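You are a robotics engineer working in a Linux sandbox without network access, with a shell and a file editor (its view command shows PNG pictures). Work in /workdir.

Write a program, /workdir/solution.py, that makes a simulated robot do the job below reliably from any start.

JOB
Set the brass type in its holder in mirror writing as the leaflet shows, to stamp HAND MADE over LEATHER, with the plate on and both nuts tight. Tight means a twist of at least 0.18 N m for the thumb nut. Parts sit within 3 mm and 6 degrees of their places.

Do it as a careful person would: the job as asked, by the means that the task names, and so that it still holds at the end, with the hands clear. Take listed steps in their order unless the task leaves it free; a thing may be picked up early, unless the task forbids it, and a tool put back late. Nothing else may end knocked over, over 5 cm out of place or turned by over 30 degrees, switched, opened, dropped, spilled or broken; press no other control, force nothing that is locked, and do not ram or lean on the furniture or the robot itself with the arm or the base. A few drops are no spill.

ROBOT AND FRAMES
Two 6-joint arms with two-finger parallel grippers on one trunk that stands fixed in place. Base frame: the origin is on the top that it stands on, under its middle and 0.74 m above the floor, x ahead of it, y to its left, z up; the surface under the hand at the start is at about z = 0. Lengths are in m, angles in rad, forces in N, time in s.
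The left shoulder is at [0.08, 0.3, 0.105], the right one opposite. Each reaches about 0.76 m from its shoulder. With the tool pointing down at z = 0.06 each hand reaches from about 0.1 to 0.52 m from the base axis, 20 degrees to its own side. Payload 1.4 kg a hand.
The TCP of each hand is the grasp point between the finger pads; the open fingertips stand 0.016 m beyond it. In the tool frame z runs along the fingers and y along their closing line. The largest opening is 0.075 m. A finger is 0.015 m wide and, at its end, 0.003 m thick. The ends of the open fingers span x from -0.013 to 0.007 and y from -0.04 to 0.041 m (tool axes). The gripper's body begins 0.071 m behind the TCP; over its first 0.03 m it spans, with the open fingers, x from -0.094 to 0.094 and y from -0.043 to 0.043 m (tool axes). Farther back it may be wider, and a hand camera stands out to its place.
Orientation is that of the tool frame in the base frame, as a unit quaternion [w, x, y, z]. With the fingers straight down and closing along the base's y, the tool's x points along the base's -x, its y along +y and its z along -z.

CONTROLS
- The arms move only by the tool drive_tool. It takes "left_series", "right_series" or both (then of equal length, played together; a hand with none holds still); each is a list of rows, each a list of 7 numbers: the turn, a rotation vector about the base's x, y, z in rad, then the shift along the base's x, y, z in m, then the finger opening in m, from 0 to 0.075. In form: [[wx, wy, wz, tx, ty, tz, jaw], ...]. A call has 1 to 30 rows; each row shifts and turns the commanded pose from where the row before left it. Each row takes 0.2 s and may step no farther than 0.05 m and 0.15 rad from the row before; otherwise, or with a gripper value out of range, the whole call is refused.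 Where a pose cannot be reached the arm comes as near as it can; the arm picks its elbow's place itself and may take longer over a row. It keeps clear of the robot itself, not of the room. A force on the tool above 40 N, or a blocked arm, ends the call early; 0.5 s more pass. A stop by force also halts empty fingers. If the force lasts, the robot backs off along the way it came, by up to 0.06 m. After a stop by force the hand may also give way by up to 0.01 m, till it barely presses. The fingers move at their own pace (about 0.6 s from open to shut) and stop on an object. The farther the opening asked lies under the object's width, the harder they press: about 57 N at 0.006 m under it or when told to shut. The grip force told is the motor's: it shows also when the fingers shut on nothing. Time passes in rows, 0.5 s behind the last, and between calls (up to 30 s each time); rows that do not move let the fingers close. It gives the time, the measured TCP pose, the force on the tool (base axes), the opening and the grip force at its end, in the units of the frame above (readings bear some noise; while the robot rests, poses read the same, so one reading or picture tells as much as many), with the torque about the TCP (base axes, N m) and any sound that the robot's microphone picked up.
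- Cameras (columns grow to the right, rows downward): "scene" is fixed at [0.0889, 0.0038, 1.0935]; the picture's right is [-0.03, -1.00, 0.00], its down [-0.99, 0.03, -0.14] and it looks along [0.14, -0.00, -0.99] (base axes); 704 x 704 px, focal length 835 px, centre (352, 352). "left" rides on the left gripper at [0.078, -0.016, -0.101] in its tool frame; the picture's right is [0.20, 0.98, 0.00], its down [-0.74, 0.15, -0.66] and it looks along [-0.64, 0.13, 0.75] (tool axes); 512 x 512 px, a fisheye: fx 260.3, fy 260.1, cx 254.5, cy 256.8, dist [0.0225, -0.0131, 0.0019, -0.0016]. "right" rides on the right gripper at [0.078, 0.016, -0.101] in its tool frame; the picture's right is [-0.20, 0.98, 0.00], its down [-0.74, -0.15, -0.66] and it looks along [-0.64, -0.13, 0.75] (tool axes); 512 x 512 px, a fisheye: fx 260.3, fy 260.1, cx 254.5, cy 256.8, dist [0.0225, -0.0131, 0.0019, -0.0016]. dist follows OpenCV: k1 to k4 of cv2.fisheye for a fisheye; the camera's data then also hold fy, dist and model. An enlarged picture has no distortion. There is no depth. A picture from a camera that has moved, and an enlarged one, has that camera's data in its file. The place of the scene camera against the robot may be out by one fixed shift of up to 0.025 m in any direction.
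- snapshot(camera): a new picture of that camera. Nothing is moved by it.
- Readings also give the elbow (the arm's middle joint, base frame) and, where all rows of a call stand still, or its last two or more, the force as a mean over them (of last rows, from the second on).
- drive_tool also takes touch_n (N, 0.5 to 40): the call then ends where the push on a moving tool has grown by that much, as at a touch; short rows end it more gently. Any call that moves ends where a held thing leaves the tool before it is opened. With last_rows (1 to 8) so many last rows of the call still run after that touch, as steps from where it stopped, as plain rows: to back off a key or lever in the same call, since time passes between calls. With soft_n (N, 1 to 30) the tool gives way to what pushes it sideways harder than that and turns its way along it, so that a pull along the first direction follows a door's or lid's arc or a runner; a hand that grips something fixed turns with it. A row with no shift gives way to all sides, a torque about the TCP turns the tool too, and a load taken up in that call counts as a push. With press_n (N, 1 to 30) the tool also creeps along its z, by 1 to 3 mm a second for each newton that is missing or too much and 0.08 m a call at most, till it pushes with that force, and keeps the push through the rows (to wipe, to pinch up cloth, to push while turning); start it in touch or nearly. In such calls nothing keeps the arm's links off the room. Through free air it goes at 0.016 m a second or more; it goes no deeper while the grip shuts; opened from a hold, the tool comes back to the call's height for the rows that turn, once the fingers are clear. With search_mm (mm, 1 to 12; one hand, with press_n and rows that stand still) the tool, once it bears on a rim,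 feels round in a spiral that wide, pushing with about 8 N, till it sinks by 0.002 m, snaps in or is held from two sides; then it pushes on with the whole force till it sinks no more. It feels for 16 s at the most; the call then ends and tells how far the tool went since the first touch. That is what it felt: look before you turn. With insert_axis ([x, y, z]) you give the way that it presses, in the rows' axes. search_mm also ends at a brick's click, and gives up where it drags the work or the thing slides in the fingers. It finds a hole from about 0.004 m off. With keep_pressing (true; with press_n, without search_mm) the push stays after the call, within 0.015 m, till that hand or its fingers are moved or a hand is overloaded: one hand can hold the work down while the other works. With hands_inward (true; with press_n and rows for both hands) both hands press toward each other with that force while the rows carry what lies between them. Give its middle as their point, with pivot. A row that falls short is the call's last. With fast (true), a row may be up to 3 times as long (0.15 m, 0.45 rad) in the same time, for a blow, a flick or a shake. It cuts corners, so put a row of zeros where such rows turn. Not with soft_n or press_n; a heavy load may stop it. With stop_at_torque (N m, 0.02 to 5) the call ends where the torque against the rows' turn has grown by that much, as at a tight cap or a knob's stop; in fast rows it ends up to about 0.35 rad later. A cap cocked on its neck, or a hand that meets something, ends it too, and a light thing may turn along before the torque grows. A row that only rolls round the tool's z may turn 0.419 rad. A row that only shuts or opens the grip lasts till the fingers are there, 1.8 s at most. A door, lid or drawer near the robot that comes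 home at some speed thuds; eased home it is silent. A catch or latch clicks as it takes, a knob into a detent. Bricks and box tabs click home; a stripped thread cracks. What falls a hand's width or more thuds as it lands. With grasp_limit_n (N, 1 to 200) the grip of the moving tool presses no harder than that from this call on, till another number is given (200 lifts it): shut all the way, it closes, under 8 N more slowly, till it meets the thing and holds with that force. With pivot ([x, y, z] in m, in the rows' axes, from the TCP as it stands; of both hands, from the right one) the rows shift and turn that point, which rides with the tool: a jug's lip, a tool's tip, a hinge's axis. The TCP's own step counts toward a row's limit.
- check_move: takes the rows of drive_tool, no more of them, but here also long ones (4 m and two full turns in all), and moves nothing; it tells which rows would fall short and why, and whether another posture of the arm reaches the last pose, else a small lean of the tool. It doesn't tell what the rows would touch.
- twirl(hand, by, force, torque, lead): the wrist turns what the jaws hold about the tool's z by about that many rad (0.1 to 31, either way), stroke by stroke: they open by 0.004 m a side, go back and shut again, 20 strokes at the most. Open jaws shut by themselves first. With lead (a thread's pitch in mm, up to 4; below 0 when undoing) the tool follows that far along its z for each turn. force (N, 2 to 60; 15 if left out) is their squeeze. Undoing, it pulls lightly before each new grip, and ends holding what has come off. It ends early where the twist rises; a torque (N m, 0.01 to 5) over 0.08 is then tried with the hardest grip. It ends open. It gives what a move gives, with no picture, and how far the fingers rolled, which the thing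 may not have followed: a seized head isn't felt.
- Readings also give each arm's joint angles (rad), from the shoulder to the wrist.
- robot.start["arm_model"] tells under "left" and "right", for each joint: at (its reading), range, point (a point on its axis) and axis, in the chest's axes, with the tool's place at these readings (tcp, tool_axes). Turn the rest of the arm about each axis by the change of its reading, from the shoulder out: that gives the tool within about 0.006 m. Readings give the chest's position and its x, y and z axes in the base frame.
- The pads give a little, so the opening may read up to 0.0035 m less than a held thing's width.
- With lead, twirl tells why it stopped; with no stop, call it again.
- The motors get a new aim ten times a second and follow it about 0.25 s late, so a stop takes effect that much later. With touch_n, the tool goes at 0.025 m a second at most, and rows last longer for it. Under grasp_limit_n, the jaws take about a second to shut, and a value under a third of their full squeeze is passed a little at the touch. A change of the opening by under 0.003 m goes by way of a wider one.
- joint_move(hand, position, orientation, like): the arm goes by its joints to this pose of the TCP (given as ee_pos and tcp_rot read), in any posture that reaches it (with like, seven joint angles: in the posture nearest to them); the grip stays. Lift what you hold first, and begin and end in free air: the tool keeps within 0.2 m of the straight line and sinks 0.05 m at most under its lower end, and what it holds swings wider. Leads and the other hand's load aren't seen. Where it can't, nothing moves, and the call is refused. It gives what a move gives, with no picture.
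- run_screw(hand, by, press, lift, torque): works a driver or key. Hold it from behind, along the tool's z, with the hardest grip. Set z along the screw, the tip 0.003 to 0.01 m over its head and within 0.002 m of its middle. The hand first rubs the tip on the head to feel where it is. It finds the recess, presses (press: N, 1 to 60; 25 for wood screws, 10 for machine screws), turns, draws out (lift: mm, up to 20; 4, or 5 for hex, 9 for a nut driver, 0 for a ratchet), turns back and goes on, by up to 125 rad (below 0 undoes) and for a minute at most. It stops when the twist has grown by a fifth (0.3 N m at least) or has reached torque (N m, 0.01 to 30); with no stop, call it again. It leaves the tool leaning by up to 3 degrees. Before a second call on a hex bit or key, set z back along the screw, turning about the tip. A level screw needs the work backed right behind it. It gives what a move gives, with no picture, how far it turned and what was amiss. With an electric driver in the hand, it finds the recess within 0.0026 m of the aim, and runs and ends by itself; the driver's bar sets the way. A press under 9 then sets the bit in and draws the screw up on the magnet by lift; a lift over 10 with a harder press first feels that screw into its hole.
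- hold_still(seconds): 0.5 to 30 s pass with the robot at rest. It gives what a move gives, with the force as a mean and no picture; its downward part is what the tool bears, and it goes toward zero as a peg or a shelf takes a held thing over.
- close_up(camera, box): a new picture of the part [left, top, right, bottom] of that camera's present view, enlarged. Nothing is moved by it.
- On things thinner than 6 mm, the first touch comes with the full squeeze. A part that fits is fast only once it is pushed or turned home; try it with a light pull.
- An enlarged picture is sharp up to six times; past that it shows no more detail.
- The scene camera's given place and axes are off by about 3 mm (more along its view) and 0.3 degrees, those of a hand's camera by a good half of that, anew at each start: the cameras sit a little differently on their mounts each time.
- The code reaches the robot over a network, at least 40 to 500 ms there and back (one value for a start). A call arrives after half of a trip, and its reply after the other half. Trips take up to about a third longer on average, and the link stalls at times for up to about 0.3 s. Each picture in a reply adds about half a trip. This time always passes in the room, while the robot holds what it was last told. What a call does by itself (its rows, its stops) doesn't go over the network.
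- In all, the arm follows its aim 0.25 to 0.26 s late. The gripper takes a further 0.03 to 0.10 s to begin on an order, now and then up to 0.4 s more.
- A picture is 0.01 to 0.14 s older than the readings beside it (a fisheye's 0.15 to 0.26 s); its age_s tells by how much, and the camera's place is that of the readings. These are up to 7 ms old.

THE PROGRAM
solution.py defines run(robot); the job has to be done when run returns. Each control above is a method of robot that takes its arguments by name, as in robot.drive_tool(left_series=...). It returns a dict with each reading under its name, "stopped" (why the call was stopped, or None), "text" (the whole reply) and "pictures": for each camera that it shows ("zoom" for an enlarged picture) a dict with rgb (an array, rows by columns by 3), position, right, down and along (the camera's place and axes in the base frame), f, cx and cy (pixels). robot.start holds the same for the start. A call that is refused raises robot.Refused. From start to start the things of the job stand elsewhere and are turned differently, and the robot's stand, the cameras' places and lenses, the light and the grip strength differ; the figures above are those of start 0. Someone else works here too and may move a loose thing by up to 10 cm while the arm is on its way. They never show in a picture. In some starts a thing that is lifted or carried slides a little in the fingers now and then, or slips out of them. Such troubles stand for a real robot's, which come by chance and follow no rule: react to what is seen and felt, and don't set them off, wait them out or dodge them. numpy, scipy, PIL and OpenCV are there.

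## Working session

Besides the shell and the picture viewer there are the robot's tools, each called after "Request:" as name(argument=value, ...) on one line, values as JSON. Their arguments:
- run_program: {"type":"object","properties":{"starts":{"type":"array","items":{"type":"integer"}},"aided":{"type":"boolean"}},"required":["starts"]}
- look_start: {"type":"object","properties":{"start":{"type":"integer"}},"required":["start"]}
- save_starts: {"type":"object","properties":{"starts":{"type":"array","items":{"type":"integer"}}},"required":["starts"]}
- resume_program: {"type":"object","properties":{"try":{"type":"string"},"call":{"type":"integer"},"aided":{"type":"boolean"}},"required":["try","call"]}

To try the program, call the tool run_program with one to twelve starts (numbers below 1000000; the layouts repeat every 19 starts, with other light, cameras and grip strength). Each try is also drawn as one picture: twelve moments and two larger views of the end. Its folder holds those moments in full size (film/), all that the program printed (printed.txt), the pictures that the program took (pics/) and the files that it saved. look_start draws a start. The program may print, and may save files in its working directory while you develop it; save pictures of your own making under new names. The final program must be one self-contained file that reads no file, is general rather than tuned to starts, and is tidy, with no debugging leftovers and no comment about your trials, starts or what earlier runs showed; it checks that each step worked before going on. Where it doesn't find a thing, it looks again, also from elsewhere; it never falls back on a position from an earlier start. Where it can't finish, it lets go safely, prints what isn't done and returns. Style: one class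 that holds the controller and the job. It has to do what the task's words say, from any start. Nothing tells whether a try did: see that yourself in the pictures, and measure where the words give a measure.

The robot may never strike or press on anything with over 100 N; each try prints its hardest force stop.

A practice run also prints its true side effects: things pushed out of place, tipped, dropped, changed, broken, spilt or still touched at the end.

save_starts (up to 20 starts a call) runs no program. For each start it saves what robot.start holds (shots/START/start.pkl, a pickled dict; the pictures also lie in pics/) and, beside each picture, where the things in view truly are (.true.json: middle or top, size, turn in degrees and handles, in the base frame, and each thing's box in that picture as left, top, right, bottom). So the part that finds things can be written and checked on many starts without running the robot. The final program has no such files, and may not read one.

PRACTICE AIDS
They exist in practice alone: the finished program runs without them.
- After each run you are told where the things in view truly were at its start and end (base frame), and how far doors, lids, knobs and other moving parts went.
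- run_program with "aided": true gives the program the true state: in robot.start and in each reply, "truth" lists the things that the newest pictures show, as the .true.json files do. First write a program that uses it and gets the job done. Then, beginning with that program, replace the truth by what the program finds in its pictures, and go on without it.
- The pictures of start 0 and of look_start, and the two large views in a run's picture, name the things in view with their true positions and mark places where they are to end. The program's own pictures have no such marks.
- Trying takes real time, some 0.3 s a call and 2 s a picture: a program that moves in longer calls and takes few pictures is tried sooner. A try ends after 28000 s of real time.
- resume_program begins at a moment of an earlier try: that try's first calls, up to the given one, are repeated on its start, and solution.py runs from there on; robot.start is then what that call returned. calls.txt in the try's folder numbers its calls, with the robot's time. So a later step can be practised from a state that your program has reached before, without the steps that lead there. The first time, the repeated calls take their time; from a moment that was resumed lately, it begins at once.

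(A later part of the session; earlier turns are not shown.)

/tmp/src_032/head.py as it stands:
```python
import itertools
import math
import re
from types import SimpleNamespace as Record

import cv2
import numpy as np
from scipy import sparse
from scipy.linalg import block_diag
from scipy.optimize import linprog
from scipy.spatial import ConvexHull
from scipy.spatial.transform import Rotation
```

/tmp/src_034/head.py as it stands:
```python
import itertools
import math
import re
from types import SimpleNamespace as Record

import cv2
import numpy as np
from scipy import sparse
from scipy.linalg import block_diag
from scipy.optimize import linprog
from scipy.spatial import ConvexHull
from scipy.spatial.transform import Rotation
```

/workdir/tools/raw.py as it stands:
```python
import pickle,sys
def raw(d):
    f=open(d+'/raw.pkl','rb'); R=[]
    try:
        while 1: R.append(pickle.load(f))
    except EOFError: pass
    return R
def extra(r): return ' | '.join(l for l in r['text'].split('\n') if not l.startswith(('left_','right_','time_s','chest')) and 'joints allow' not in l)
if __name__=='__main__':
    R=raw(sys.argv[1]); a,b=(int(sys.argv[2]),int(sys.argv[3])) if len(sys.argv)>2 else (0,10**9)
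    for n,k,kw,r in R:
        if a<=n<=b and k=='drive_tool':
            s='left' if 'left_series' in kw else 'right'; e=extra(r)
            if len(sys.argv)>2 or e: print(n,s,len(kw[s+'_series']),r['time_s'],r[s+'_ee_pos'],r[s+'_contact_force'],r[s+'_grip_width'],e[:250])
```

```bash
cd /workdir; for s in 210 216; do echo "== $s"; awk '$1>=40' runs/035_start$s/log.txt | grep -vE " (same|travel|holder share|check |cal |held |above|width|down off|corners|holder votes)" | grep -E '^[0-9]' | sed -E 's#^([0-9]+) [0-9]+/([0-9]+)/[0-9]+#\1 \2#; s/ +/ /g; s/stopped stopped.*torque grew.*/TORQUE/; s/(calibrated \[[^]]*\]).*/\1/; s/(survey \[[^]]*\]).*/\1/' | cut -c1-125 | head -120; done
```

```text
== 210
49 237 calibrated [1 1 1 1 1 1 1 1 1 1 1 1]
49 237 MODE nuts
49 237 take L right moves 1 cost 0.69 [ 0.456 -0.108 0.012] tool pitch 29 side -1 head -154
51 245 relocate L L score 1.11 [-0.1 2.4 1.8 -1.1 0.5 2. ] 
55 254 seat (0.056999999999999995, -0.017) pitch 28 side 0 head -90
58 265 over [-0. 0.7 13.1] (-1, 1)
59 273 eased [-0.9 0.8 -0.7]
63 285 over [-0.1 0.7 14.3] (-1, -1)
64 293 eased [ 0. 1.7 -0.8]
66 297 seated L True share 0.99 [ 0.65 -0.18 -0.03 -0.21 0.36 0.25] 0.88 L 0.88
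69 304 seated L True share 1.00 [ 0.25 -0.23 -0.01 -0.52 -0.37 0.11] 0.94 L 0.94
69 304 take plate right moves 1 cost 0.69 [0.394 0.045 0.027] tool pitch 29 side -0 head -90
71 310 relocate None None score 0.94 [-0.3 -1.4 0.3 0.2 -0.4 -0.1] 
72 314 home in [ 1.9 0.9 3.2 -0.3 -0.2 0. ]
76 325 seat None pitch 21 side 0 head -90
80 338 over [ 0.52 0.96 22.61 -0.15 -0.34 -0.05] miss 1.07
82 344 over [-0.91 -0.15 22.93 -0.13 0.13 -0.17] miss 1.00
84 351 pushed [-0.05 -0.17 2.94 -0.05 -0.11 -0.2 ]
87 357 plate share 0.97 [-0.7 0.22 0.46 -0.4 -0.57 -0.16]
91 362 take nut right moves 1 cost 2.23 [ 0.053 -0.144 0.005] tool pitch 0 side -0 head -119
94 371 relocate None None score 0.75 [-1.1 0.5 -0.1 -0.6 0.6 -0.8] 
99 383 seat (0.122, 0.0) pitch 1 side -0 head -30
104 404 over [-0.84 -0.94 12.12 0.14 0.37 -0.04] miss 0.94
106 414 pushed [ 0.28 0.49 4.95 0.29 0.14 -0.19]
108 421 strokes [(11, 'left', 11, 'pitch -0 '), (29, 'left', 29, 'pitch -0 '), (17, 'left', 17, 'pitch -0 '), (2, 'left', 5, 
110 426 nut share 0.88 [-0.03 -0.49 4.94 0.59 -0.34 0.07]
113 452 stroke True 29 30 23.4 [-0.7 1.2 1.5 -0.3 -0.6 -0.1] [0.04 0.03 0.05]
118 489 stroke True 29 30 23.4 [-0.1 1.3 1.3 -0.2 -0.4 -0.2] [0.01 0. 0.03]
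123 528 stroke True 29 30 23.4 [-0.3 1.3 0.2 -0.2 -0.4 -0.2] [ 0.02 -0.05 0.03]
128 567 stroke True 29 30 23.4 [-0.4 1.4 -0.1 -0.2 -0.6 0.1] [ 0.03 -0.06 0.03]
133 582 nut share 0.94 [-0.14 -0.73 1.94 0.76 -0.74 0.2 ]
134 584 home in [ 1.1 -2.2 -1.7 0.5 0.2 0. ]
137 611 stroke True 29 30 23.4 [-0.3 1.3 -0. -0.4 -0.3 -0.5] [-0.01 0.04 0.04]
142 647 stroke True 29 30 23.4 [-0.6 1.4 0.3 -0.6 -0.3 -0.3] [0. 0.01 0.02]
147 682 stroke True 29 30 23.4 [-0.8 1.5 0. -0.5 0.1 0.2] [-0.03 0.02 -0.02]
152 719 stroke True 29 30 23.4 [-0.6 1.4 -0.3 -0.7 -0.2 0.2] [0.07 0.03 0.04]
157 733 nut share 0.89 [-0.08 -0.52 -0.1 0.67 -0.33 0.2 ]
158 735 home in [ 1.2 -2.8 -0.7 0.2 0. 0.2]
161 773 stroke True 29 30 23.4 [-0.8 1.5 0.2 -0.2 0.1 -0.5] [-0.09 0.13 0.02]
166 803 TORQUE
166 803 stroke False 17 30 23.4 [-2.6 -0.9 0.7 0. -0.7 2.5] [-0.05 -0.01 -0.01]
170 812 nut share 0.91 [-0.09 -0.42 -1.01 0.64 -0.15 0.12]
171 815 home in [ 1.5 -2.5 -0.6 0.2 -0.1 0.2]
187 865 firm True [0.08 0.11 0.18 0.17 0.15 0.18 0.21 0.35 0.21 0.3 0.43 0.35 0.39 0.53]
191 874 nut share 0.85 [ 0.21 -0.36 -1.04 1.11 -0.23 0.02]
194 909 relocate None None score 0.87 [-0.2 1. 1.6 0.6 0.3 0.7] 
199 966 take nut left moves 0 cost 4.82 [0.183 0.33 0.005] tool pitch -0 side 32 head -100
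202 973 relocate None None score 0.83 [-3.6 2.3 1.8 0.2 0. -0.9] 
205 1076 take nut left moves 0 cost 3.93 [0.179 0.334 0.005] tool pitch 14 side -17 head 162
209 1085 relocate None None score 0.78 [ 5.7 -6.4 1. -0.4 -0.3 1.3] 
212 1126 home in [-6.5 -3.1 -9.5 -0.4 0. -0.5]
213 1128 home in [-6.6 -3.2 -9.5 -0.4 0. -0.5]
214 1130 TROUBLE the fingers did not get round a nut
228 1173 survey []
228 1173 Traceback (most recent call last):
== 216
51 234 calibrated [1 1 1 1 1 1 1 1 1 1]
51 234 MODE nuts
51 234 take T right moves 1 cost 0.51 [0.389 0.066 0.025] tool pitch 29 side -1 head -115
53 244 relocate T T score 1.16 [ 0.8 -0.4 -0. 0.5 -1.1 -0.8] 
58 252 seat (0.0, -0.017) pitch 31 side -7 head -106
62 263 over [ 1.3 -2.3 11.6] (1, -1)
63 271 eased [ 1. -0.5 -0.4]
67 283 over [ 1.7 -2.7 13.6] (1, 1)
68 291 eased [ 0. -0.9 -1. ]
70 296 seated T True share 0.94 [-0.49 0.33 -0.01 0.07 -0.08 0.09] 0.83 T 0.83
73 301 seated T True share 0.99 [-0.27 0.02 0. -0.24 0.44 0.02] 0.91 T 0.91
73 302 take plate right moves 1 cost 0.83 [0.444 0.001 0.027] tool pitch 29 side -0 head -90
76 307 relocate None None score 0.96 [-0. -0.5 -0.1 0.6 -0.1 -0.1] 
77 310 home in [-3.1 -1.1 -1. 0.2 -0.2 -0.1]
82 323 seat None pitch 31 side -7 head -106
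87 337 over [-0.01 -0.06 20.93 0.87 -0.79 0.06] miss 0.14
89 344 pushed [ 0.2 -0.02 4.32 0.03 -0.82 -0.08]
92 349 plate share 0.95 [ 0.58 0.47 -0.1 0.15 0.4 -0. ]
92 350 take nut right moves 1 cost 0.76 [ 0.384 -0.091 0.017] tool pitch 0 side -0 head -60
95 356 relocate None None score 0.73 [-0.5 0.1 -0.1 -1.6 -0.9 -1.7] 
99 370 seat (-0.122, 0.0) pitch 8 side 3 head 160
104 394 over [ 0.95 -0.24 12.73 1.73 0.1 -0.47] miss 0.87
106 404 pushed [ 1.04 -0.21 8.29 0.45 -0.61 -0.02]
108 421 over [ 1.91 -1.64 11.82 -0.12 -2.53 1.45] miss 2.80
110 437 over [ 0.71 0.83 6.96 -0.65 -1.05 0.6 ] miss 1.20
112 450 over [ 0.73 0.53 7.54 -1.13 -1.74 0.73] miss 1.13
114 459 pushed [ 0.04 0.71 5.98 0.73 -0.6 0.54]
116 469 strokes [(2, 'left', 4, 'pitch 14 '), (10, 'right', 8, 'pitch -0 '), (8, 'right', 6, 'pitch -0 '), (10, 'right', 8, '
119 474 nut share 0.80 [-0.23 -1.09 4.95 0.59 0.01 0.03]
122 490 stroke True 7 8 24.8 [ 0.2 0.3 1.4 -0.1 0.2 -0.3] [-0.12 0.05 0.01]
126 508 stroke True 7 8 24.6 [ 0.1 0.2 1.4 0. 0.4 -0.1] [-0.01 -0.06 0.01]
130 525 stroke True 7 8 23.9 [ 0.4 0. 0.8 0.1 0.2 -0.3] [ 0.06 -0.03 0.11]
134 545 stroke True 7 8 23.5 [-0.2 0.4 1.2 0.1 0.1 -0.3] [ 0.01 -0.06 0.04]
138 567 stroke True 7 8 23.5 [-1.5 0.1 0.8 -0. -0.2 -0.2] [ 0.01 -0.11 0.03]
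140 573 home in [ 0.7 -1.5 2.3 0.6 0.2 -0.4]
143 588 stroke True 7 8 23.5 [-0.6 0.1 -1.4 -0.3 -0.4 0.2] [-0.07 0.07 0. ]
147 606 stroke True 7 8 23.5 [-0.6 0. -1.2 -0.5 -0.1 -0.1] [-0.06 0.04 0.02]
151 624 stroke True 7 8 23.2 [-1.4 0.2 -0.5 -0.1 -0.2 -0.1] [-0.07 0.03 0.06]
155 641 stroke True 7 8 23.5 [-0.9 0.1 -0.5 -0.3 -0.5 0.2] [0. 0.03 0.02]
159 662 stroke True 7 8 23.5 [-0.9 0.1 -0.3 -0.3 -0.3 0.2] [-0.01 0. 0.01]
163 679 stroke True 7 8 23.5 [-1.3 0. 0.1 -0.3 -0.1 0.2] [-0.1 0.01 0.01]
167 698 stroke True 7 8 23.5 [ 0.3 0. -0.2 -0.2 0.2 0.1] [-0.02 -0.04 0.04]
171 715 stroke True 7 8 23.2 [-0.9 0.1 -0. -0.3 -0.3 0.2] [-0.06 0. 0.09]
175 734 stroke True 7 8 23.2 [-1.7 0.1 0.4 -0.1 -0.4 0.2] [-0.01 -0.01 0. ]
179 742 nut share 0.78 [-0.2 -1.1 2.96 1. 0.02 -0.03]
182 755 stroke True 7 8 23.2 [-1.5 0.7 0.9 0.1 -0.6 0.1] [ 0.04 -0.06 0. ]
186 772 stroke True 7 8 23.2 [-2.1 0.5 0.1 -0. -0.3 0.1] [-0.06 0.01 0.02]
190 786 stroke True 7 8 23.2 [-1.6 0.5 -0.1 -0.2 -0.4 0.2] [-0.05 0.03 0. ]
194 801 stroke True 7 8 23.2 [-1.6 0.5 0.9 0.1 -0.4 0.1] [ 0.04 -0.06 0.03]
198 816 stroke True 7 8 23.2 [-2.1 0.4 0.8 -0.1 -0.3 0.1] [-0.07 -0.02 0.03]
202 833 stroke True 7 8 23.2 [-2.6 0.5 1.3 0.1 -0.1 -0.2] [-0.03 -0.02 0.06]
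206 850 stroke True 7 8 23.2 [-2.1 0.5 0.7 -0.2 -0.1 0.3] [-0.02 0.01 0.04]
208 854 home in [-2.1 -1.3 1.4 0. -0. 0.1]
211 867 stroke True 7 8 23.2 [-0.1 0.3 -1.1 -0.4 -0. 0. ] [-0.01 0. 0.04]
215 886 stroke True 7 8 23.2 [-1.3 0.3 -0.8 -0.4 -0.3 0.4] [-0.04 -0.07 -0.01]
219 904 stroke True 7 8 23.5 [-1. 0.2 -0.4 -0.2 -0.2 -0. ] [-0.05 -0.01 0.04]
223 919 stroke True 7 8 23.2 [-0.7 0.2 -0.5 -0.3 -0.3 0.2] [ 0.04 -0.05 0.02]
227 935 stroke True 7 8 23.5 [-1.5 0.4 0.2 -0.2 -0.1 0.1] [ 0.02 -0.04 0.01]
231 953 stroke True 7 8 23.5 [-0.9 0.1 0.7 -0.5 0.2 0.3] [-0.04 -0.02 0.02]
235 969 stroke True 7 8 23.2 [-1.9 0.1 0.6 -0.4 -0.1 0.3] [ 0. -0.05 0.01]
239 977 nut share 0.77 [-0.25 -0.81 1.84 1.27 0.27 -0.05]
242 992 stroke True 7 8 23.5 [-0.3 0.4 -0.7 0.1 -0.1 0.1] [ 0.03 -0.02 0.02]
246 1007 stroke True 7 8 23.5 [-0.3 0.4 -0.9 -0. 0.1 -0. ] [-0.04 0. 0.04]
250 1023 stroke True 7 8 23.2 [-0.6 0.5 -0.9 -0.3 0.1 0. ] [0.01 0.03 0.01]
254 1042 stroke True 7 8 23.2 [-0.4 0.3 -0.8 -0.1 0. 0. ] [ 0.03 -0.05 0.02]
258 1056 stroke True 7 8 23.2 [-0.7 0.4 -0.3 0.1 0.1 -0.1] [ 0.03 -0.02 0.03]
262 1069 stroke True 7 8 23.2 [-0.5 0.1 -0. -0.2 0.2 0. ] [ 0.01 -0.11 0.03]
266 1083 stroke True 7 8 23.2 [-0.5 0. 0.1 0.2 0. 0. ] [ 0.02 -0.03 0.05]
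270 1097 stroke True 7 8 23.2 [-1.5 0.3 0.2 -0. 0.1 0.3] [-0.04 0.03 0.04]
274 1110 stroke True 7 8 23.2 [-0.8 0.4 0.1 -0.2 0.3 0.1] [0. 0.01 0.05]
278 1124 stroke True 7 8 23.2 [-1.3 0.3 -0.2 0.2 0.1 -0.2] [0.02 0.02 0.03]
282 1140 stroke True 7 8 23.5 [-0.7 -0.1 0.3 0. 0.2 0.1] [-0.06 0.03 0.05]
286 1155 stroke True 7 8 23.2 [-0.8 0.1 0.2 -0.2 0.6 0.3] [ 0.04 -0.04 0.03]
290 1171 stroke True 7 8 23.2 [-1.5 0.2 0.4 0.1 0.2 0.1] [-0.04 0.06 0.01]
294 1190 stroke True 7 8 23.2 [-1.1 0.1 0.8 -0. 0.2 0. ] [ 0.06 -0.11 0.03]
298 1200 nut share 0.70 [-0.18 -0.67 0.16 1.4 0.16 0.14]
301 1219 stroke True 7 8 23.2 [ 0.1 0.5 -0.1 -0.2 0.6 0.1] [-0.02 0.01 0.01]
305 1242 stroke True 7 8 23.2 [ 0.2 0.6 0. -0.2 0.6 0.4] [-0.01 -0.01 0.06]
309 1264 stroke True 7 8 23.5 [ 0.5 0.5 -0. -0.3 0.7 0.1] [-0.08 0.07 0.03]
313 1288 stroke True 7 8 23.2 [-0.3 0.6 0.7 -0.1 0.4 -0. ] [ 0.01 -0.03 0.05]
317 1308 stroke True 7 8 23.2 [-0. 0.4 0.4 0.1 0.5 -0. ] [ 0.04 -0.09 0.06]
321 1322 TORQUE
321 1322 stroke False 2 8 23.5 [0. 0.3 0.3 0. 0.3 1.7] [-0.08 -0.03 -0.05]
325 1331 nut share 0.76 [-0.29 -0.71 -0.53 1.15 0.44 0.01]
349 1417 firm True [0.1 0.1 0.08 0.14 0.18 0.21 0.29 0.2 0.34 0.33 0.27 0.37 0.28 0.19 0.2 0.12 0.12 0.19 0.2 0.33 0.44 0.38]
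353 1428 nut share 0.72 [-0.13 -0.63 -0.47 1.71 -0.51 0.04]
353 1428 Traceback (most recent call last):
```

```bash
cd /workdir; grep probe runs/035_start223/log.txt | sed -E 's#^[0-9]+ [0-9/]+ probe##; s/ +/ /g' | cut -c1-250; for s in 223 209; do echo "== $s"; awk '$1>=40' runs/035_start$s/log.txt | grep -vE " (same|probe|travel|holder share|check |cal |held |above|width|down off|corners|holder votes|stroke True|over)" | grep -E '^[0-9]' | sed -E 's#^([0-9]+) [0-9]+/([0-9]+)/([0-9]+)#\1 \3#; s/ +/ /g; s/stopped stopped.*torque grew.*/TORQUE/; s/(calibrated \[[^]]*\]).*/\1/; s/(survey \[[^]]*\]).*/\1/' | cut -c1-125 | head -60; done; grep "holder share" runs/035_start216/log.txt | cut -c1-100
```

```text
 0.04 120 55 30 0.007 [ 0.14 0.36 0.83 -0.16 0.2 1.79] right hand would fall short: row 22, 23 (row 22: the arm would meet the robot's body; short by 0.013 m and 0.017 rad; no clear posture reaches the last pose from here)
 0.04 100 55 30 0.006 [-0.14 0.36 0.83 -0.16 0.26 1.75] right hand would fall short: row 22, 23 (row 22: the arm would meet the robot's body; short by 0.014 m and 0.017 rad; no clear posture reaches the last pose from here)
 0.04 100 55 10 0.003 [ 0.2 0.31 0.85 -0.21 0.2 1.56] right hand would fall short: row 21, 22, 23 (row 21: the arm would meet the robot's body; short by 0.003 m and 0.0 rad; no clear posture reaches the last pose from here)
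 0.04 80 55 30 0.003 [-0.42 0.35 0.85 -0.18 0.32 1.72] right hand would fall short: row 21, 22, 23 (row 21: the arm would meet the robot's body; short by 0.004 m and 0.0 rad; no clear posture reaches the last pose from here)
 0.04 140 55 30 0.002 [ 0.42 0.36 0.85 -0.16 0.14 1.83] right hand would fall short: row 22, 23 (row 22: the arm would meet the robot's body; short by 0.011 m and 0.017 rad; no clear posture reaches the last pose from here)
 0.04 80 55 10 0.002 [-0.08 0.31 0.85 -0.21 0.25 1.51] right hand would fall short: row 21, 22, 23 (row 21: the arm would meet the robot's body; short by 0.005 m and 0.0 rad; no clear posture reaches the last pose from here)
 0.05 120 55 30 0.017 [ 0.14 0.39 0.79 -0.14 0.2 1.79] right hand would fall short: row 22, 23 (row 22: the arm would meet the robot's body; short by 0.003 m and 0.0 rad; no clear posture reaches the last pose from here)
 0.05 100 55 30 0.016 [-0.13 0.39 0.79 -0.15 0.27 1.75] right hand would fall short: row 22, 23 (row 22: the arm would meet the robot's body; short by 0.004 m and 0.0 rad; no clear posture reaches the last pose from here)
 0.05 100 55 10 0.013 [ 0.19 0.34 0.81 -0.19 0.19 1.56] right hand would fall short: row 22, 23 (row 22: the arm would meet the robot's body; short by 0.006 m and 0.017 rad; no clear posture reaches the last pose from here)
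 0.05 140 55 30 0.011 [ 0.4 0.38 0.81 -0.14 0.12 1.84] right hand would fall short: row 23 (row 23: the arm would meet the robot's body; short by 0.015 m and 0.035 rad; no clear posture reaches the last pose from here)
 0.05 280 -55 10 0.011 [ 0.07 0.34 0.81 -0.2 -0.26 -1.51] right hand would fall short: row 22, 23 (row 22: the arm would meet the robot's body; short by 0.006 m and 0.017 rad; no clear posture reaches the last pose from here)
 0.05 280 -55 30 0.010 [ 0.4 0.37 0.81 -0.17 -0.34 -1.7 ] right hand would fall short: row 22, 23 (row 22: the arm would meet the robot's body; short by 0.006 m and 0.017 rad; no clear posture reaches the last pose from here)
 0.06 240 -55 30 0.026 [-0.13 0.42 0.74 -0.12 -0.19 -1.8 ] right hand would fall short: row 23 (row 23: the arm would meet the robot's body; short by 0.006 m and 0.017 rad; no clear posture reaches the last pose from here; it does with the tool turne
 0.06 260 -55 30 0.026 [ 0.12 0.41 0.75 -0.13 -0.27 -1.75] right hand would fall short: row 23 (row 23: the arm would meet the robot's body; short by 0.009 m and 0.017 rad; no clear posture reaches the last pose from here)
 0.06 100 55 10 0.023 [ 0.18 0.37 0.77 -0.17 0.18 1.57] right hand would fall short: row 23 (row 23: the arm would meet the robot's body; short by 0.008 m and 0.017 rad; no clear posture reaches the last pose from here; it does with the tool turned b
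 0.06 280 -55 10 0.020 [ 0.07 0.37 0.76 -0.18 -0.26 -1.51] right hand would fall short: row 23 (row 23: the arm would meet the robot's body; short by 0.01 m and 0.017 rad; no clear posture reaches the last pose from here; it does with the tool turned
 0.06 140 55 30 0.020 [ 0.38 0.41 0.77 -0.12 0.11 1.85] right hand would fall short: row 23 (row 23: the arm would meet the robot's body; short by 0.004 m and 0.0 rad; no clear posture reaches the last pose from here; it does with the tool turned by 
 0.06 280 -55 30 0.018 [ 0.38 0.39 0.77 -0.15 -0.35 -1.69] right hand would fall short: row 23 (row 23: the arm would meet the robot's body; short by 0.01 m and 0.017 rad; no clear posture reaches the last pose from here)
 0.075 100 55 10 0.037 [ 0.17 0.41 0.7 -0.15 0.17 1.57] every row is in reach
 0.075 80 55 10 0.034 [-0.07 0.41 0.7 -0.16 0.26 1.51] every row is in reach
 0.075 240 -55 10 0.031 [-0.41 0.39 0.73 -0.15 -0.08 -1.64] every row is in reach
 0.075 280 -55 30 0.031 [ 0.35 0.43 0.71 -0.13 -0.38 -1.68] every row is in reach
 0.075 60 55 10 0.028 [-0.3 0.39 0.72 -0.18 0.35 1.44] every row is in reach
 0.075 120 45 30 0.025 [ 0.08 0.28 0.75 -0.14 0.19 1.88] every row is in reach
== 223
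52 51 calibrated [1 1 1 1 1 1 1 1 1 1 1 1]
52 51 MODE cramped
92 162 relocate None None score 0.99 [-2.1 1.7 3.2 0.9 -0.2 0.2] 
101 217 relocate None None score 0.88 [-2.6 3.7 6. 0.6 -0.9 -0.5] 
104 243 take piece right moves 0 cost 4.31 [0.152 0.285 0.008] tool pitch -0 side 32 head -167
122 245 TROUBLE there is no free way for the hand
136 260 survey []
138 277 take piece left moves 0 cost 4.93 [0.152 0.285 0.008] tool pitch -24 side 32 head -94
141 278 relocate None None score 0.94 [-3.3 1.7 -7.7 -0.1 0.4 -0.2] 
142 287 take piece left moves 0 cost 4.52 [0.148 0.278 0.008] tool pitch -0 side 32 head -92
145 288 relocate None None score 0.80 [-1.1 -0.8 2. -0.1 0.7 0.8] 
147 293 home in [-0. 2.8 -4. -0.3 0.5 -0.1]
148 293 home in [-0. 2.6 -3.8 -0.2 0.3 -0.1]
151 293 stage 0 [0.359 0.087 0.022] tip 91 pitch -0 side 32 head 88
156 294 set down at [-0.7 2.1 -1.5 -0.5 0.1 0. ]
159 294 relocate None None score 0.72 [ -1.8 -0.5 -4.1 -73.6 66.9 73.2] 
161 295 take piece right moves 2 cost 3.86 [0.361 0.087 0.02 ] tool pitch 37 side -0 head -84
165 295 relocate None D score 0.93 [-1.6 0.4 -2.3 1.2 -1.4 0.4] 
170 296 stage 0 [ 0.32 -0.353 0.026] tip 19 pitch -33 side 0 head -90
174 296 set down at [-1.1 -0.6 0.7 -0.1 -0.3 0.1]
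177 297 relocate D D score 1.01 [-7. -1.1 -1. -0.4 -0.4 -0.1] 
177 297 take D right moves 1 cost 0.52 [ 0.319 -0.346 0.025] tool pitch 14 side 0 head -90
179 297 relocate D D score 1.14 [-1.4 0.9 0.6 0.5 0.7 -0. ] 
184 297 seat (-0.056999999999999995, 0.017) pitch 14 side 0 head -90
189 297 eased [-2.9 0.1 -1.8]
192 298 seated D True share 0.95 [ 0.67 -0.51 -0.01 -0.38 -0.4 0.04] 0.95 D 0.95
199 307 relocate None None score 0.95 [-1.2 1.1 2.5 -0.4 -0.1 -0.6] 
206 321 relocate A A score 1.14 [ 3. 3.2 4.3 -0.6 -0.1 -1.1] 
220 420 TROUBLE no part that is needed is found within reach
== 209
50 52 calibrated [1 1 1 1 1 1 1 1 1 1 1 1]
50 53 MODE nuts
50 53 take T right moves 1 cost 0.48 [ 0.368 -0.043 0.024] tool pitch 14 side -1 head -155
53 53 relocate T T score 1.15 [-0.7 -0.7 2.1 -1.5 0.4 0.2] 
57 53 seat (0.0, -0.017) pitch 14 side 0 head -90
62 53 eased [-0.3 1.1 -2.2]
67 54 eased [-0.9 0. -2. ]
69 54 seated T True share 0.99 [ 0.48 -0.23 -0.01 0.07 1.22 0.06] 0.95 T 0.95
72 54 seated T True share 0.98 [ 0.84 -0.21 0. -0.19 -1.1 0.01] 0.99 T 0.99
72 54 take plate right moves 1 cost 0.67 [ 0.434 -0.107 0.027] tool pitch 14 side -0 head -90
74 55 relocate None None score 0.96 [ 0.1 -0.3 1.8 1.4 0. -0. ] 
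78 55 seat None pitch 14 side 1 head -90
84 55 pushed [-0.1 0.02 5.59 -0.17 0.06 -0.12]
87 56 plate share 0.95 [ 0.49 -0.38 0.67 -0.1 -0.67 -0.19]
88 56 take nut right moves 1 cost 1.01 [ 0.21 -0.404 0.005] tool pitch -0 side -1 head 29
92 56 relocate None None score 0.77 [-2.3 -1.9 1.3 -0.2 -0.3 0.2] 
92 57 take nut right moves 1 cost 0.60 [ 0.207 -0.406 0.005] tool pitch 0 side -0 head 60
95 57 relocate None None score 0.77 [ 1.6 -0.1 1.6 0.1 -0.3 -0.6] 
100 57 seat (0.122, 0.0) pitch 1 side 1 head 150
107 58 pushed [-0.59 -0.94 5.12 0.17 0.43 0.2 ]
109 58 strokes [(39, 'right', 30, 'pitch -0 '), (38, 'right', 29, 'pitch -0 '), (21, 'right', 32, 'pitch -14'), (20, 'right',
112 59 nut share 0.84 [-1.02 -0.58 5.24 0.7 -1.05 0.11]
135 59 nut share 0.83 [-1.08 -0.31 2.42 0.27 -1.12 -0.03]
158 60 nut share 0.85 [-0.43 -0.49 -0.11 0.95 -0.98 -0.12]
166 60 TORQUE
166 60 stroke False 20 30 23.2 [-0.9 0.4 -0.2 -0.1 0.6 -3. ] [ 0.01 -0.02 -0.04]
170 60 nut share 0.81 [-1.08 -0.31 -1.16 0.41 -0.98 0.13]
192 60 firm True [0.08 0.08 0.17 0.12 0.23 0.2 0.26 0.3 0.3 0.36 0.28 0.29 0.27 0.15 0.16 0.14 0.18 0.29 0.43 0.42]
196 61 nut share 0.85 [-0.78 -0.05 -0.4 0.22 -1.48 -0.01]
199 61 take nut left moves 1 cost 1.16 [0.323 0.085 0.017] tool pitch -0 side -0 head 150
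203 61 relocate None None score 0.76 [-0.8 1.9 -0.1 -0.4 0.8 -1.3] 
208 62 seat (-0.122, 0.0) pitch 1 side -1 head 30
215 63 pushed [ 0.86 -0.29 4.81 -0.49 0.3 -0.03]
217 63 strokes [(12, 'left', 9, 'pitch -0 '), (39, 'left', 30, 'pitch -0 '), (25, 'left', 19, 'pitch -0 '), (5, 'left', 7, 'p
221 64 nut share 0.81 [-0.93 0.37 3.91 -0.41 -0.51 0.08]
244 64 nut share 0.84 [-1.11 0.39 1.12 -0.55 -0.74 0.12]
267 65 nut share 0.81 [-0.95 0.33 -1.02 -0.6 -0.94 0.13]
275 65 TORQUE
275 65 stroke False 19 30 23.2 [ 1.3 0.4 -0.1 0.6 0.6 3. ] [-0.02 -0.01 -0.03]
279 65 nut share 0.77 [-0.92 -0.07 -1.09 -0.48 -0.96 0.19]
280 65 home in [ 2.5 -1.3 -1.3 0.3 0.2 0. ]
301 66 firm True [0.04 0.11 0.14 0.18 0.19 0.19 0.3 0.24 0.25 0.27 0.21 0.14 0.11 0.13 0.22 0.35 0.36 0.4 0.48]
305 66 nut share 0.73 [-0.53 0.29 -0.19 -0.86 -0.34 -0.09]
305 66 Traceback (most recent call last):
61 168/259/51 holder share 0.88 411 [ 0.51 -0.28  0.56 -0.06 -0.35 -0.08]
66 178/279/51 holder share 0.84 387 [ 0.19 -0.16  0.17 -0.09  0.04  0.03]
70 187/296/51 holder share 0.93 407 [-0.43  0.02 -0.39  0.18  0.13  0.03]
73 191/301/51 holder share 0.89 520 [ 0.27  0.85  0.28 -0.03  0.01  0.1 ]
85 208/331/52 holder share 0.83 250 [-0.08 -1.11  0.01  0.17 -0.33 -0.15]
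87 211/337/53 holder share 0.73 354 [-0.17 -0.07 -0.65 -0.72  0.64 -0.28]
89 214/344/53 holder share 0.84 302 [-0.22  0.53  0.12  0.62  0.08  0.47]
92 218/349/53 holder share 0.87 383 [ 0.24 -0.22  0.83 -0.14 -0.74 -0.13]
102 237/387/55 holder share 0.77 483 [-0.24 -0.19 -1.47 -1.23  0.83  0.04]
104 240/394/55 holder share 0.83 450 [-0.32  0.48  0.72  1.5  -0.5   0.17]
106 243/404/55 holder share 0.84 476 [ 0.75 -1.36 -2.   -1.3  -0.17 -0.06]
108 246/421/56 holder share 0.84 537 [-8.57  1.62  0.35 -0.22 -0.15 -0.92]
110 249/437/56 holder share 0.82 497 [-3.59  0.42  0.19  0.75  0.49 -0.62]
112 253/450/57 holder share 0.84 512 [-4.41  1.7   0.41 -1.01  0.14 -0.34]
114 255/459/57 holder share 0.81 474 [-0.42  1.47  1.76  2.35 -0.07  0.17]
119 262/474/57 holder share 0.89 370 [-0.34  0.79 -0.76 -0.75  0.59 -0.12]
179 399/742/58 holder share 0.89 379 [-0.33  1.04  0.26 -0.05 -0.03  0.41]
239 535/977/59 holder share 0.89 387 [-0.52  0.55  0.12 -0.02 -0.06  0.53]
298 669/1200/59 holder share 0.89 385 [-0.54  0.19 -0.09  0.01 -0.    0.09]
325 727/1331/60 holder share 0.86 404 [-0.16 -0.22  0.07 -0.    0.05  0.11]
353 764/1427/60 holder share 0.76 356 [-0.34  0.6   0.44 -0.08 -0.23 -0.1 ]
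```

```bash
cd /workdir; for f in runs/03[0-5]_start*/log.txt; do awk -v f=$f '/ seat /{nut=($0 ~ /0.122/)} nut&&/ pushed /{gsub(/[\[\]]/," "); printf "%s%.1f(%.1f,%.1f) ", (n++?"":f" "), $6,$4,$5} nut&&/ strokes /{printf "| "} END{if(n)print ""}' $f; done | sed 's#runs/##; s#/log.txt##' | cut -c1-200 | tail -40; python3 tools/raw.py runs/035_start216 103 115 | cut -c1-220
```

```text
032_start107 7.1(0.3,0.1) 4.2(0.8,-0.5) 
032_start47 7.2(0.7,-0.4) 5.1(-0.7,-0.3) 
032_start54 7.9(-0.3,-0.7) 1.9(-0.6,0.1) 9.1(-0.3,-1.8) -0.2(-1.1,0.3) 0.7(-0.7,-0.1) 0.9(-0.7,-0.1) 1.1(-0.2,0.0) -0.1(-0.6,-0.1) 1.4(-1.1,0.2) -0.1(-0.6,-0.1) 9.0(-0.6,-1.1) 0.8(-0.6,-0.1) 9.1(1.4,-
032_start58 6.9(-0.2,-0.1) 
032_start60 6.0(1.3,-0.3) 
032_start70 5.3(0.6,-0.1) 7.5(-0.4,-1.1) -0.5(-0.5,-0.4) 0.8(0.6,-0.8) 0.2(-0.0,0.2) 9.0(1.6,2.0) 8.9(-1.0,0.9) 9.4(0.4,1.9) 9.0(-0.1,-2.7) 0.1(0.8,-1.1) 8.9(0.7,1.7) 
032_start72 8.0(-0.1,0.2) 9.7(-0.0,0.8) 7.8(-0.6,-0.2) 8.9(0.7,0.3) 9.2(-1.6,-0.1) 8.6(-0.3,0.7) 5.5(1.0,-0.9) 
033_start32 5.5(-0.1,-0.0) 1.8(1.3,-0.6) 4.7(0.2,-0.0) 
033_start34 4.3(-0.5,1.0) 3.0(-1.1,-1.4) 
033_start64 10.1(-0.4,0.9) 8.8(-1.0,1.4) 8.3(-2.0,2.5) 1.3(1.2,1.2) 8.2(-0.8,-0.1) 7.3(-2.1,-1.9) 5.1(-0.3,-0.5) 2.6(0.4,-1.4) 
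033_start70 8.3(0.6,-0.9) 9.0(0.8,-0.5) 9.1(1.5,0.2) 9.0(-0.7,-1.0) 4.8(-0.4,1.6) 
033_start71 2.2(0.6,-1.0) 10.1(0.5,-0.6) 8.9(0.7,-0.4) 10.1(1.0,0.2) 9.4(-0.7,-0.7) 3.9(-0.6,2.0) 
033_start72 6.2(-0.4,-0.3) 5.6(1.3,0.7) 
034_start209 7.3(0.2,0.8) 13.2(-0.4,0.3) 9.3(1.0,1.8) 12.8(-0.7,-0.8) 4.9(-0.9,-0.5) | | | 9.4(0.1,-1.1) 5.0(0.1,1.5) | 
034_start210 4.7(1.0,0.2) | 
034_start211 5.2(0.0,-0.5) | 5.8(-0.1,-0.5) | 
034_start212 8.0(0.0,0.7) 5.0(-0.1,-0.4) | 8.3(-0.7,0.3) 5.2(-0.1,-0.9) | 
034_start214 4.8(0.8,0.3) | 5.5(0.1,0.1) | 
034_start216 7.5(-0.8,-0.4) 5.4(0.4,-0.8) | 4.5(1.5,-1.1) | 
034_start222 6.4(-0.9,0.6) | 0.6(-0.2,0.4) | 
034_start224 5.5(0.5,0.6) | 4.4(0.1,-0.9) | 
034_start225 5.0(0.6,-0.2) | | 5.9(0.2,0.9) | 
035_start209 5.1(-0.6,-0.9) | 4.8(0.9,-0.3) | 
035_start210 5.0(0.3,0.5) | 
035_start216 8.3(1.0,-0.2) 6.0(0.0,0.7) | 
103 right 6 239.8 [0.1726, -0.1635, 0.0543] [0.9, 0.1, -1.4] 0.0237 
105 right 6 242.6 [0.1741, -0.1633, 0.0476] [-0.9, -0.8, 6.5] 0.0235 
107 right 8 245.9 [0.1666, -0.17, 0.0489] [-0.9, 0.2, 0.2] 0.0228 
109 right 8 249.3 [0.164, -0.1729, 0.0508] [-1.9, -1.5, 2.0] 0.0228 
111 right 8 252.9 [0.1605, -0.1758, 0.0516] [-1.8, 0.5, -2.8] 0.0225 
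113 right 4 255.4 [0.1606, -0.1759, 0.0513] [-2.9, -0.2, 5.3] 0.0225 
115 right 2 257.7 [0.1665, -0.1714, 0.0493] [-1.0, -0.3, 0.5] 0.0368 
```

```bash
cd /workdir && ls && wc -l src/*.py && cat dev/full.py && cat tools/build.sh
```

```text
base_dev.py
dev
e1.py
e2.py
e3.py
kin.py
pics
runs
shots
solution.py
src
start0
tools
trk.py
truth_all.txt
   226 src/a_geom.py
    87 src/b_parts.py
   233 src/c_vision.py
   101 src/d_arm.py
   412 src/e_find.py
   217 src/f_hand.py
   264 src/g_motion.py
   524 src/h_look.py
    14 src/head.py
   237 src/i_plan.py
   369 src/j_job.py
  2684 total
DEV.keep={'held','rel','nut','plate','sweep','blocked'}
PATIENCE=12
_att=TypeSetter.attempt
def attempt(s,*a):
    if time.time()-DEV.t0>4800: raise RuntimeError('wall clock')
    return _att(s,*a)
TypeSetter.attempt=attempt
#!/bin/sh
# build.sh [dev files...]: dev build;  build.sh final: the clean program
cd /workdir
if [ "$1" = final ]; then cat src/head.py src/[a-z]_*.py | grep -vE '^\s*(note|shot)\(' > solution.py
else cat src/head.py src/[a-z]_*.py dev/notes.py "$@" > solution.py; fi
python3 -c "import ast;ast.parse(open('/workdir/solution.py').read())" && wc -l solution.py
```

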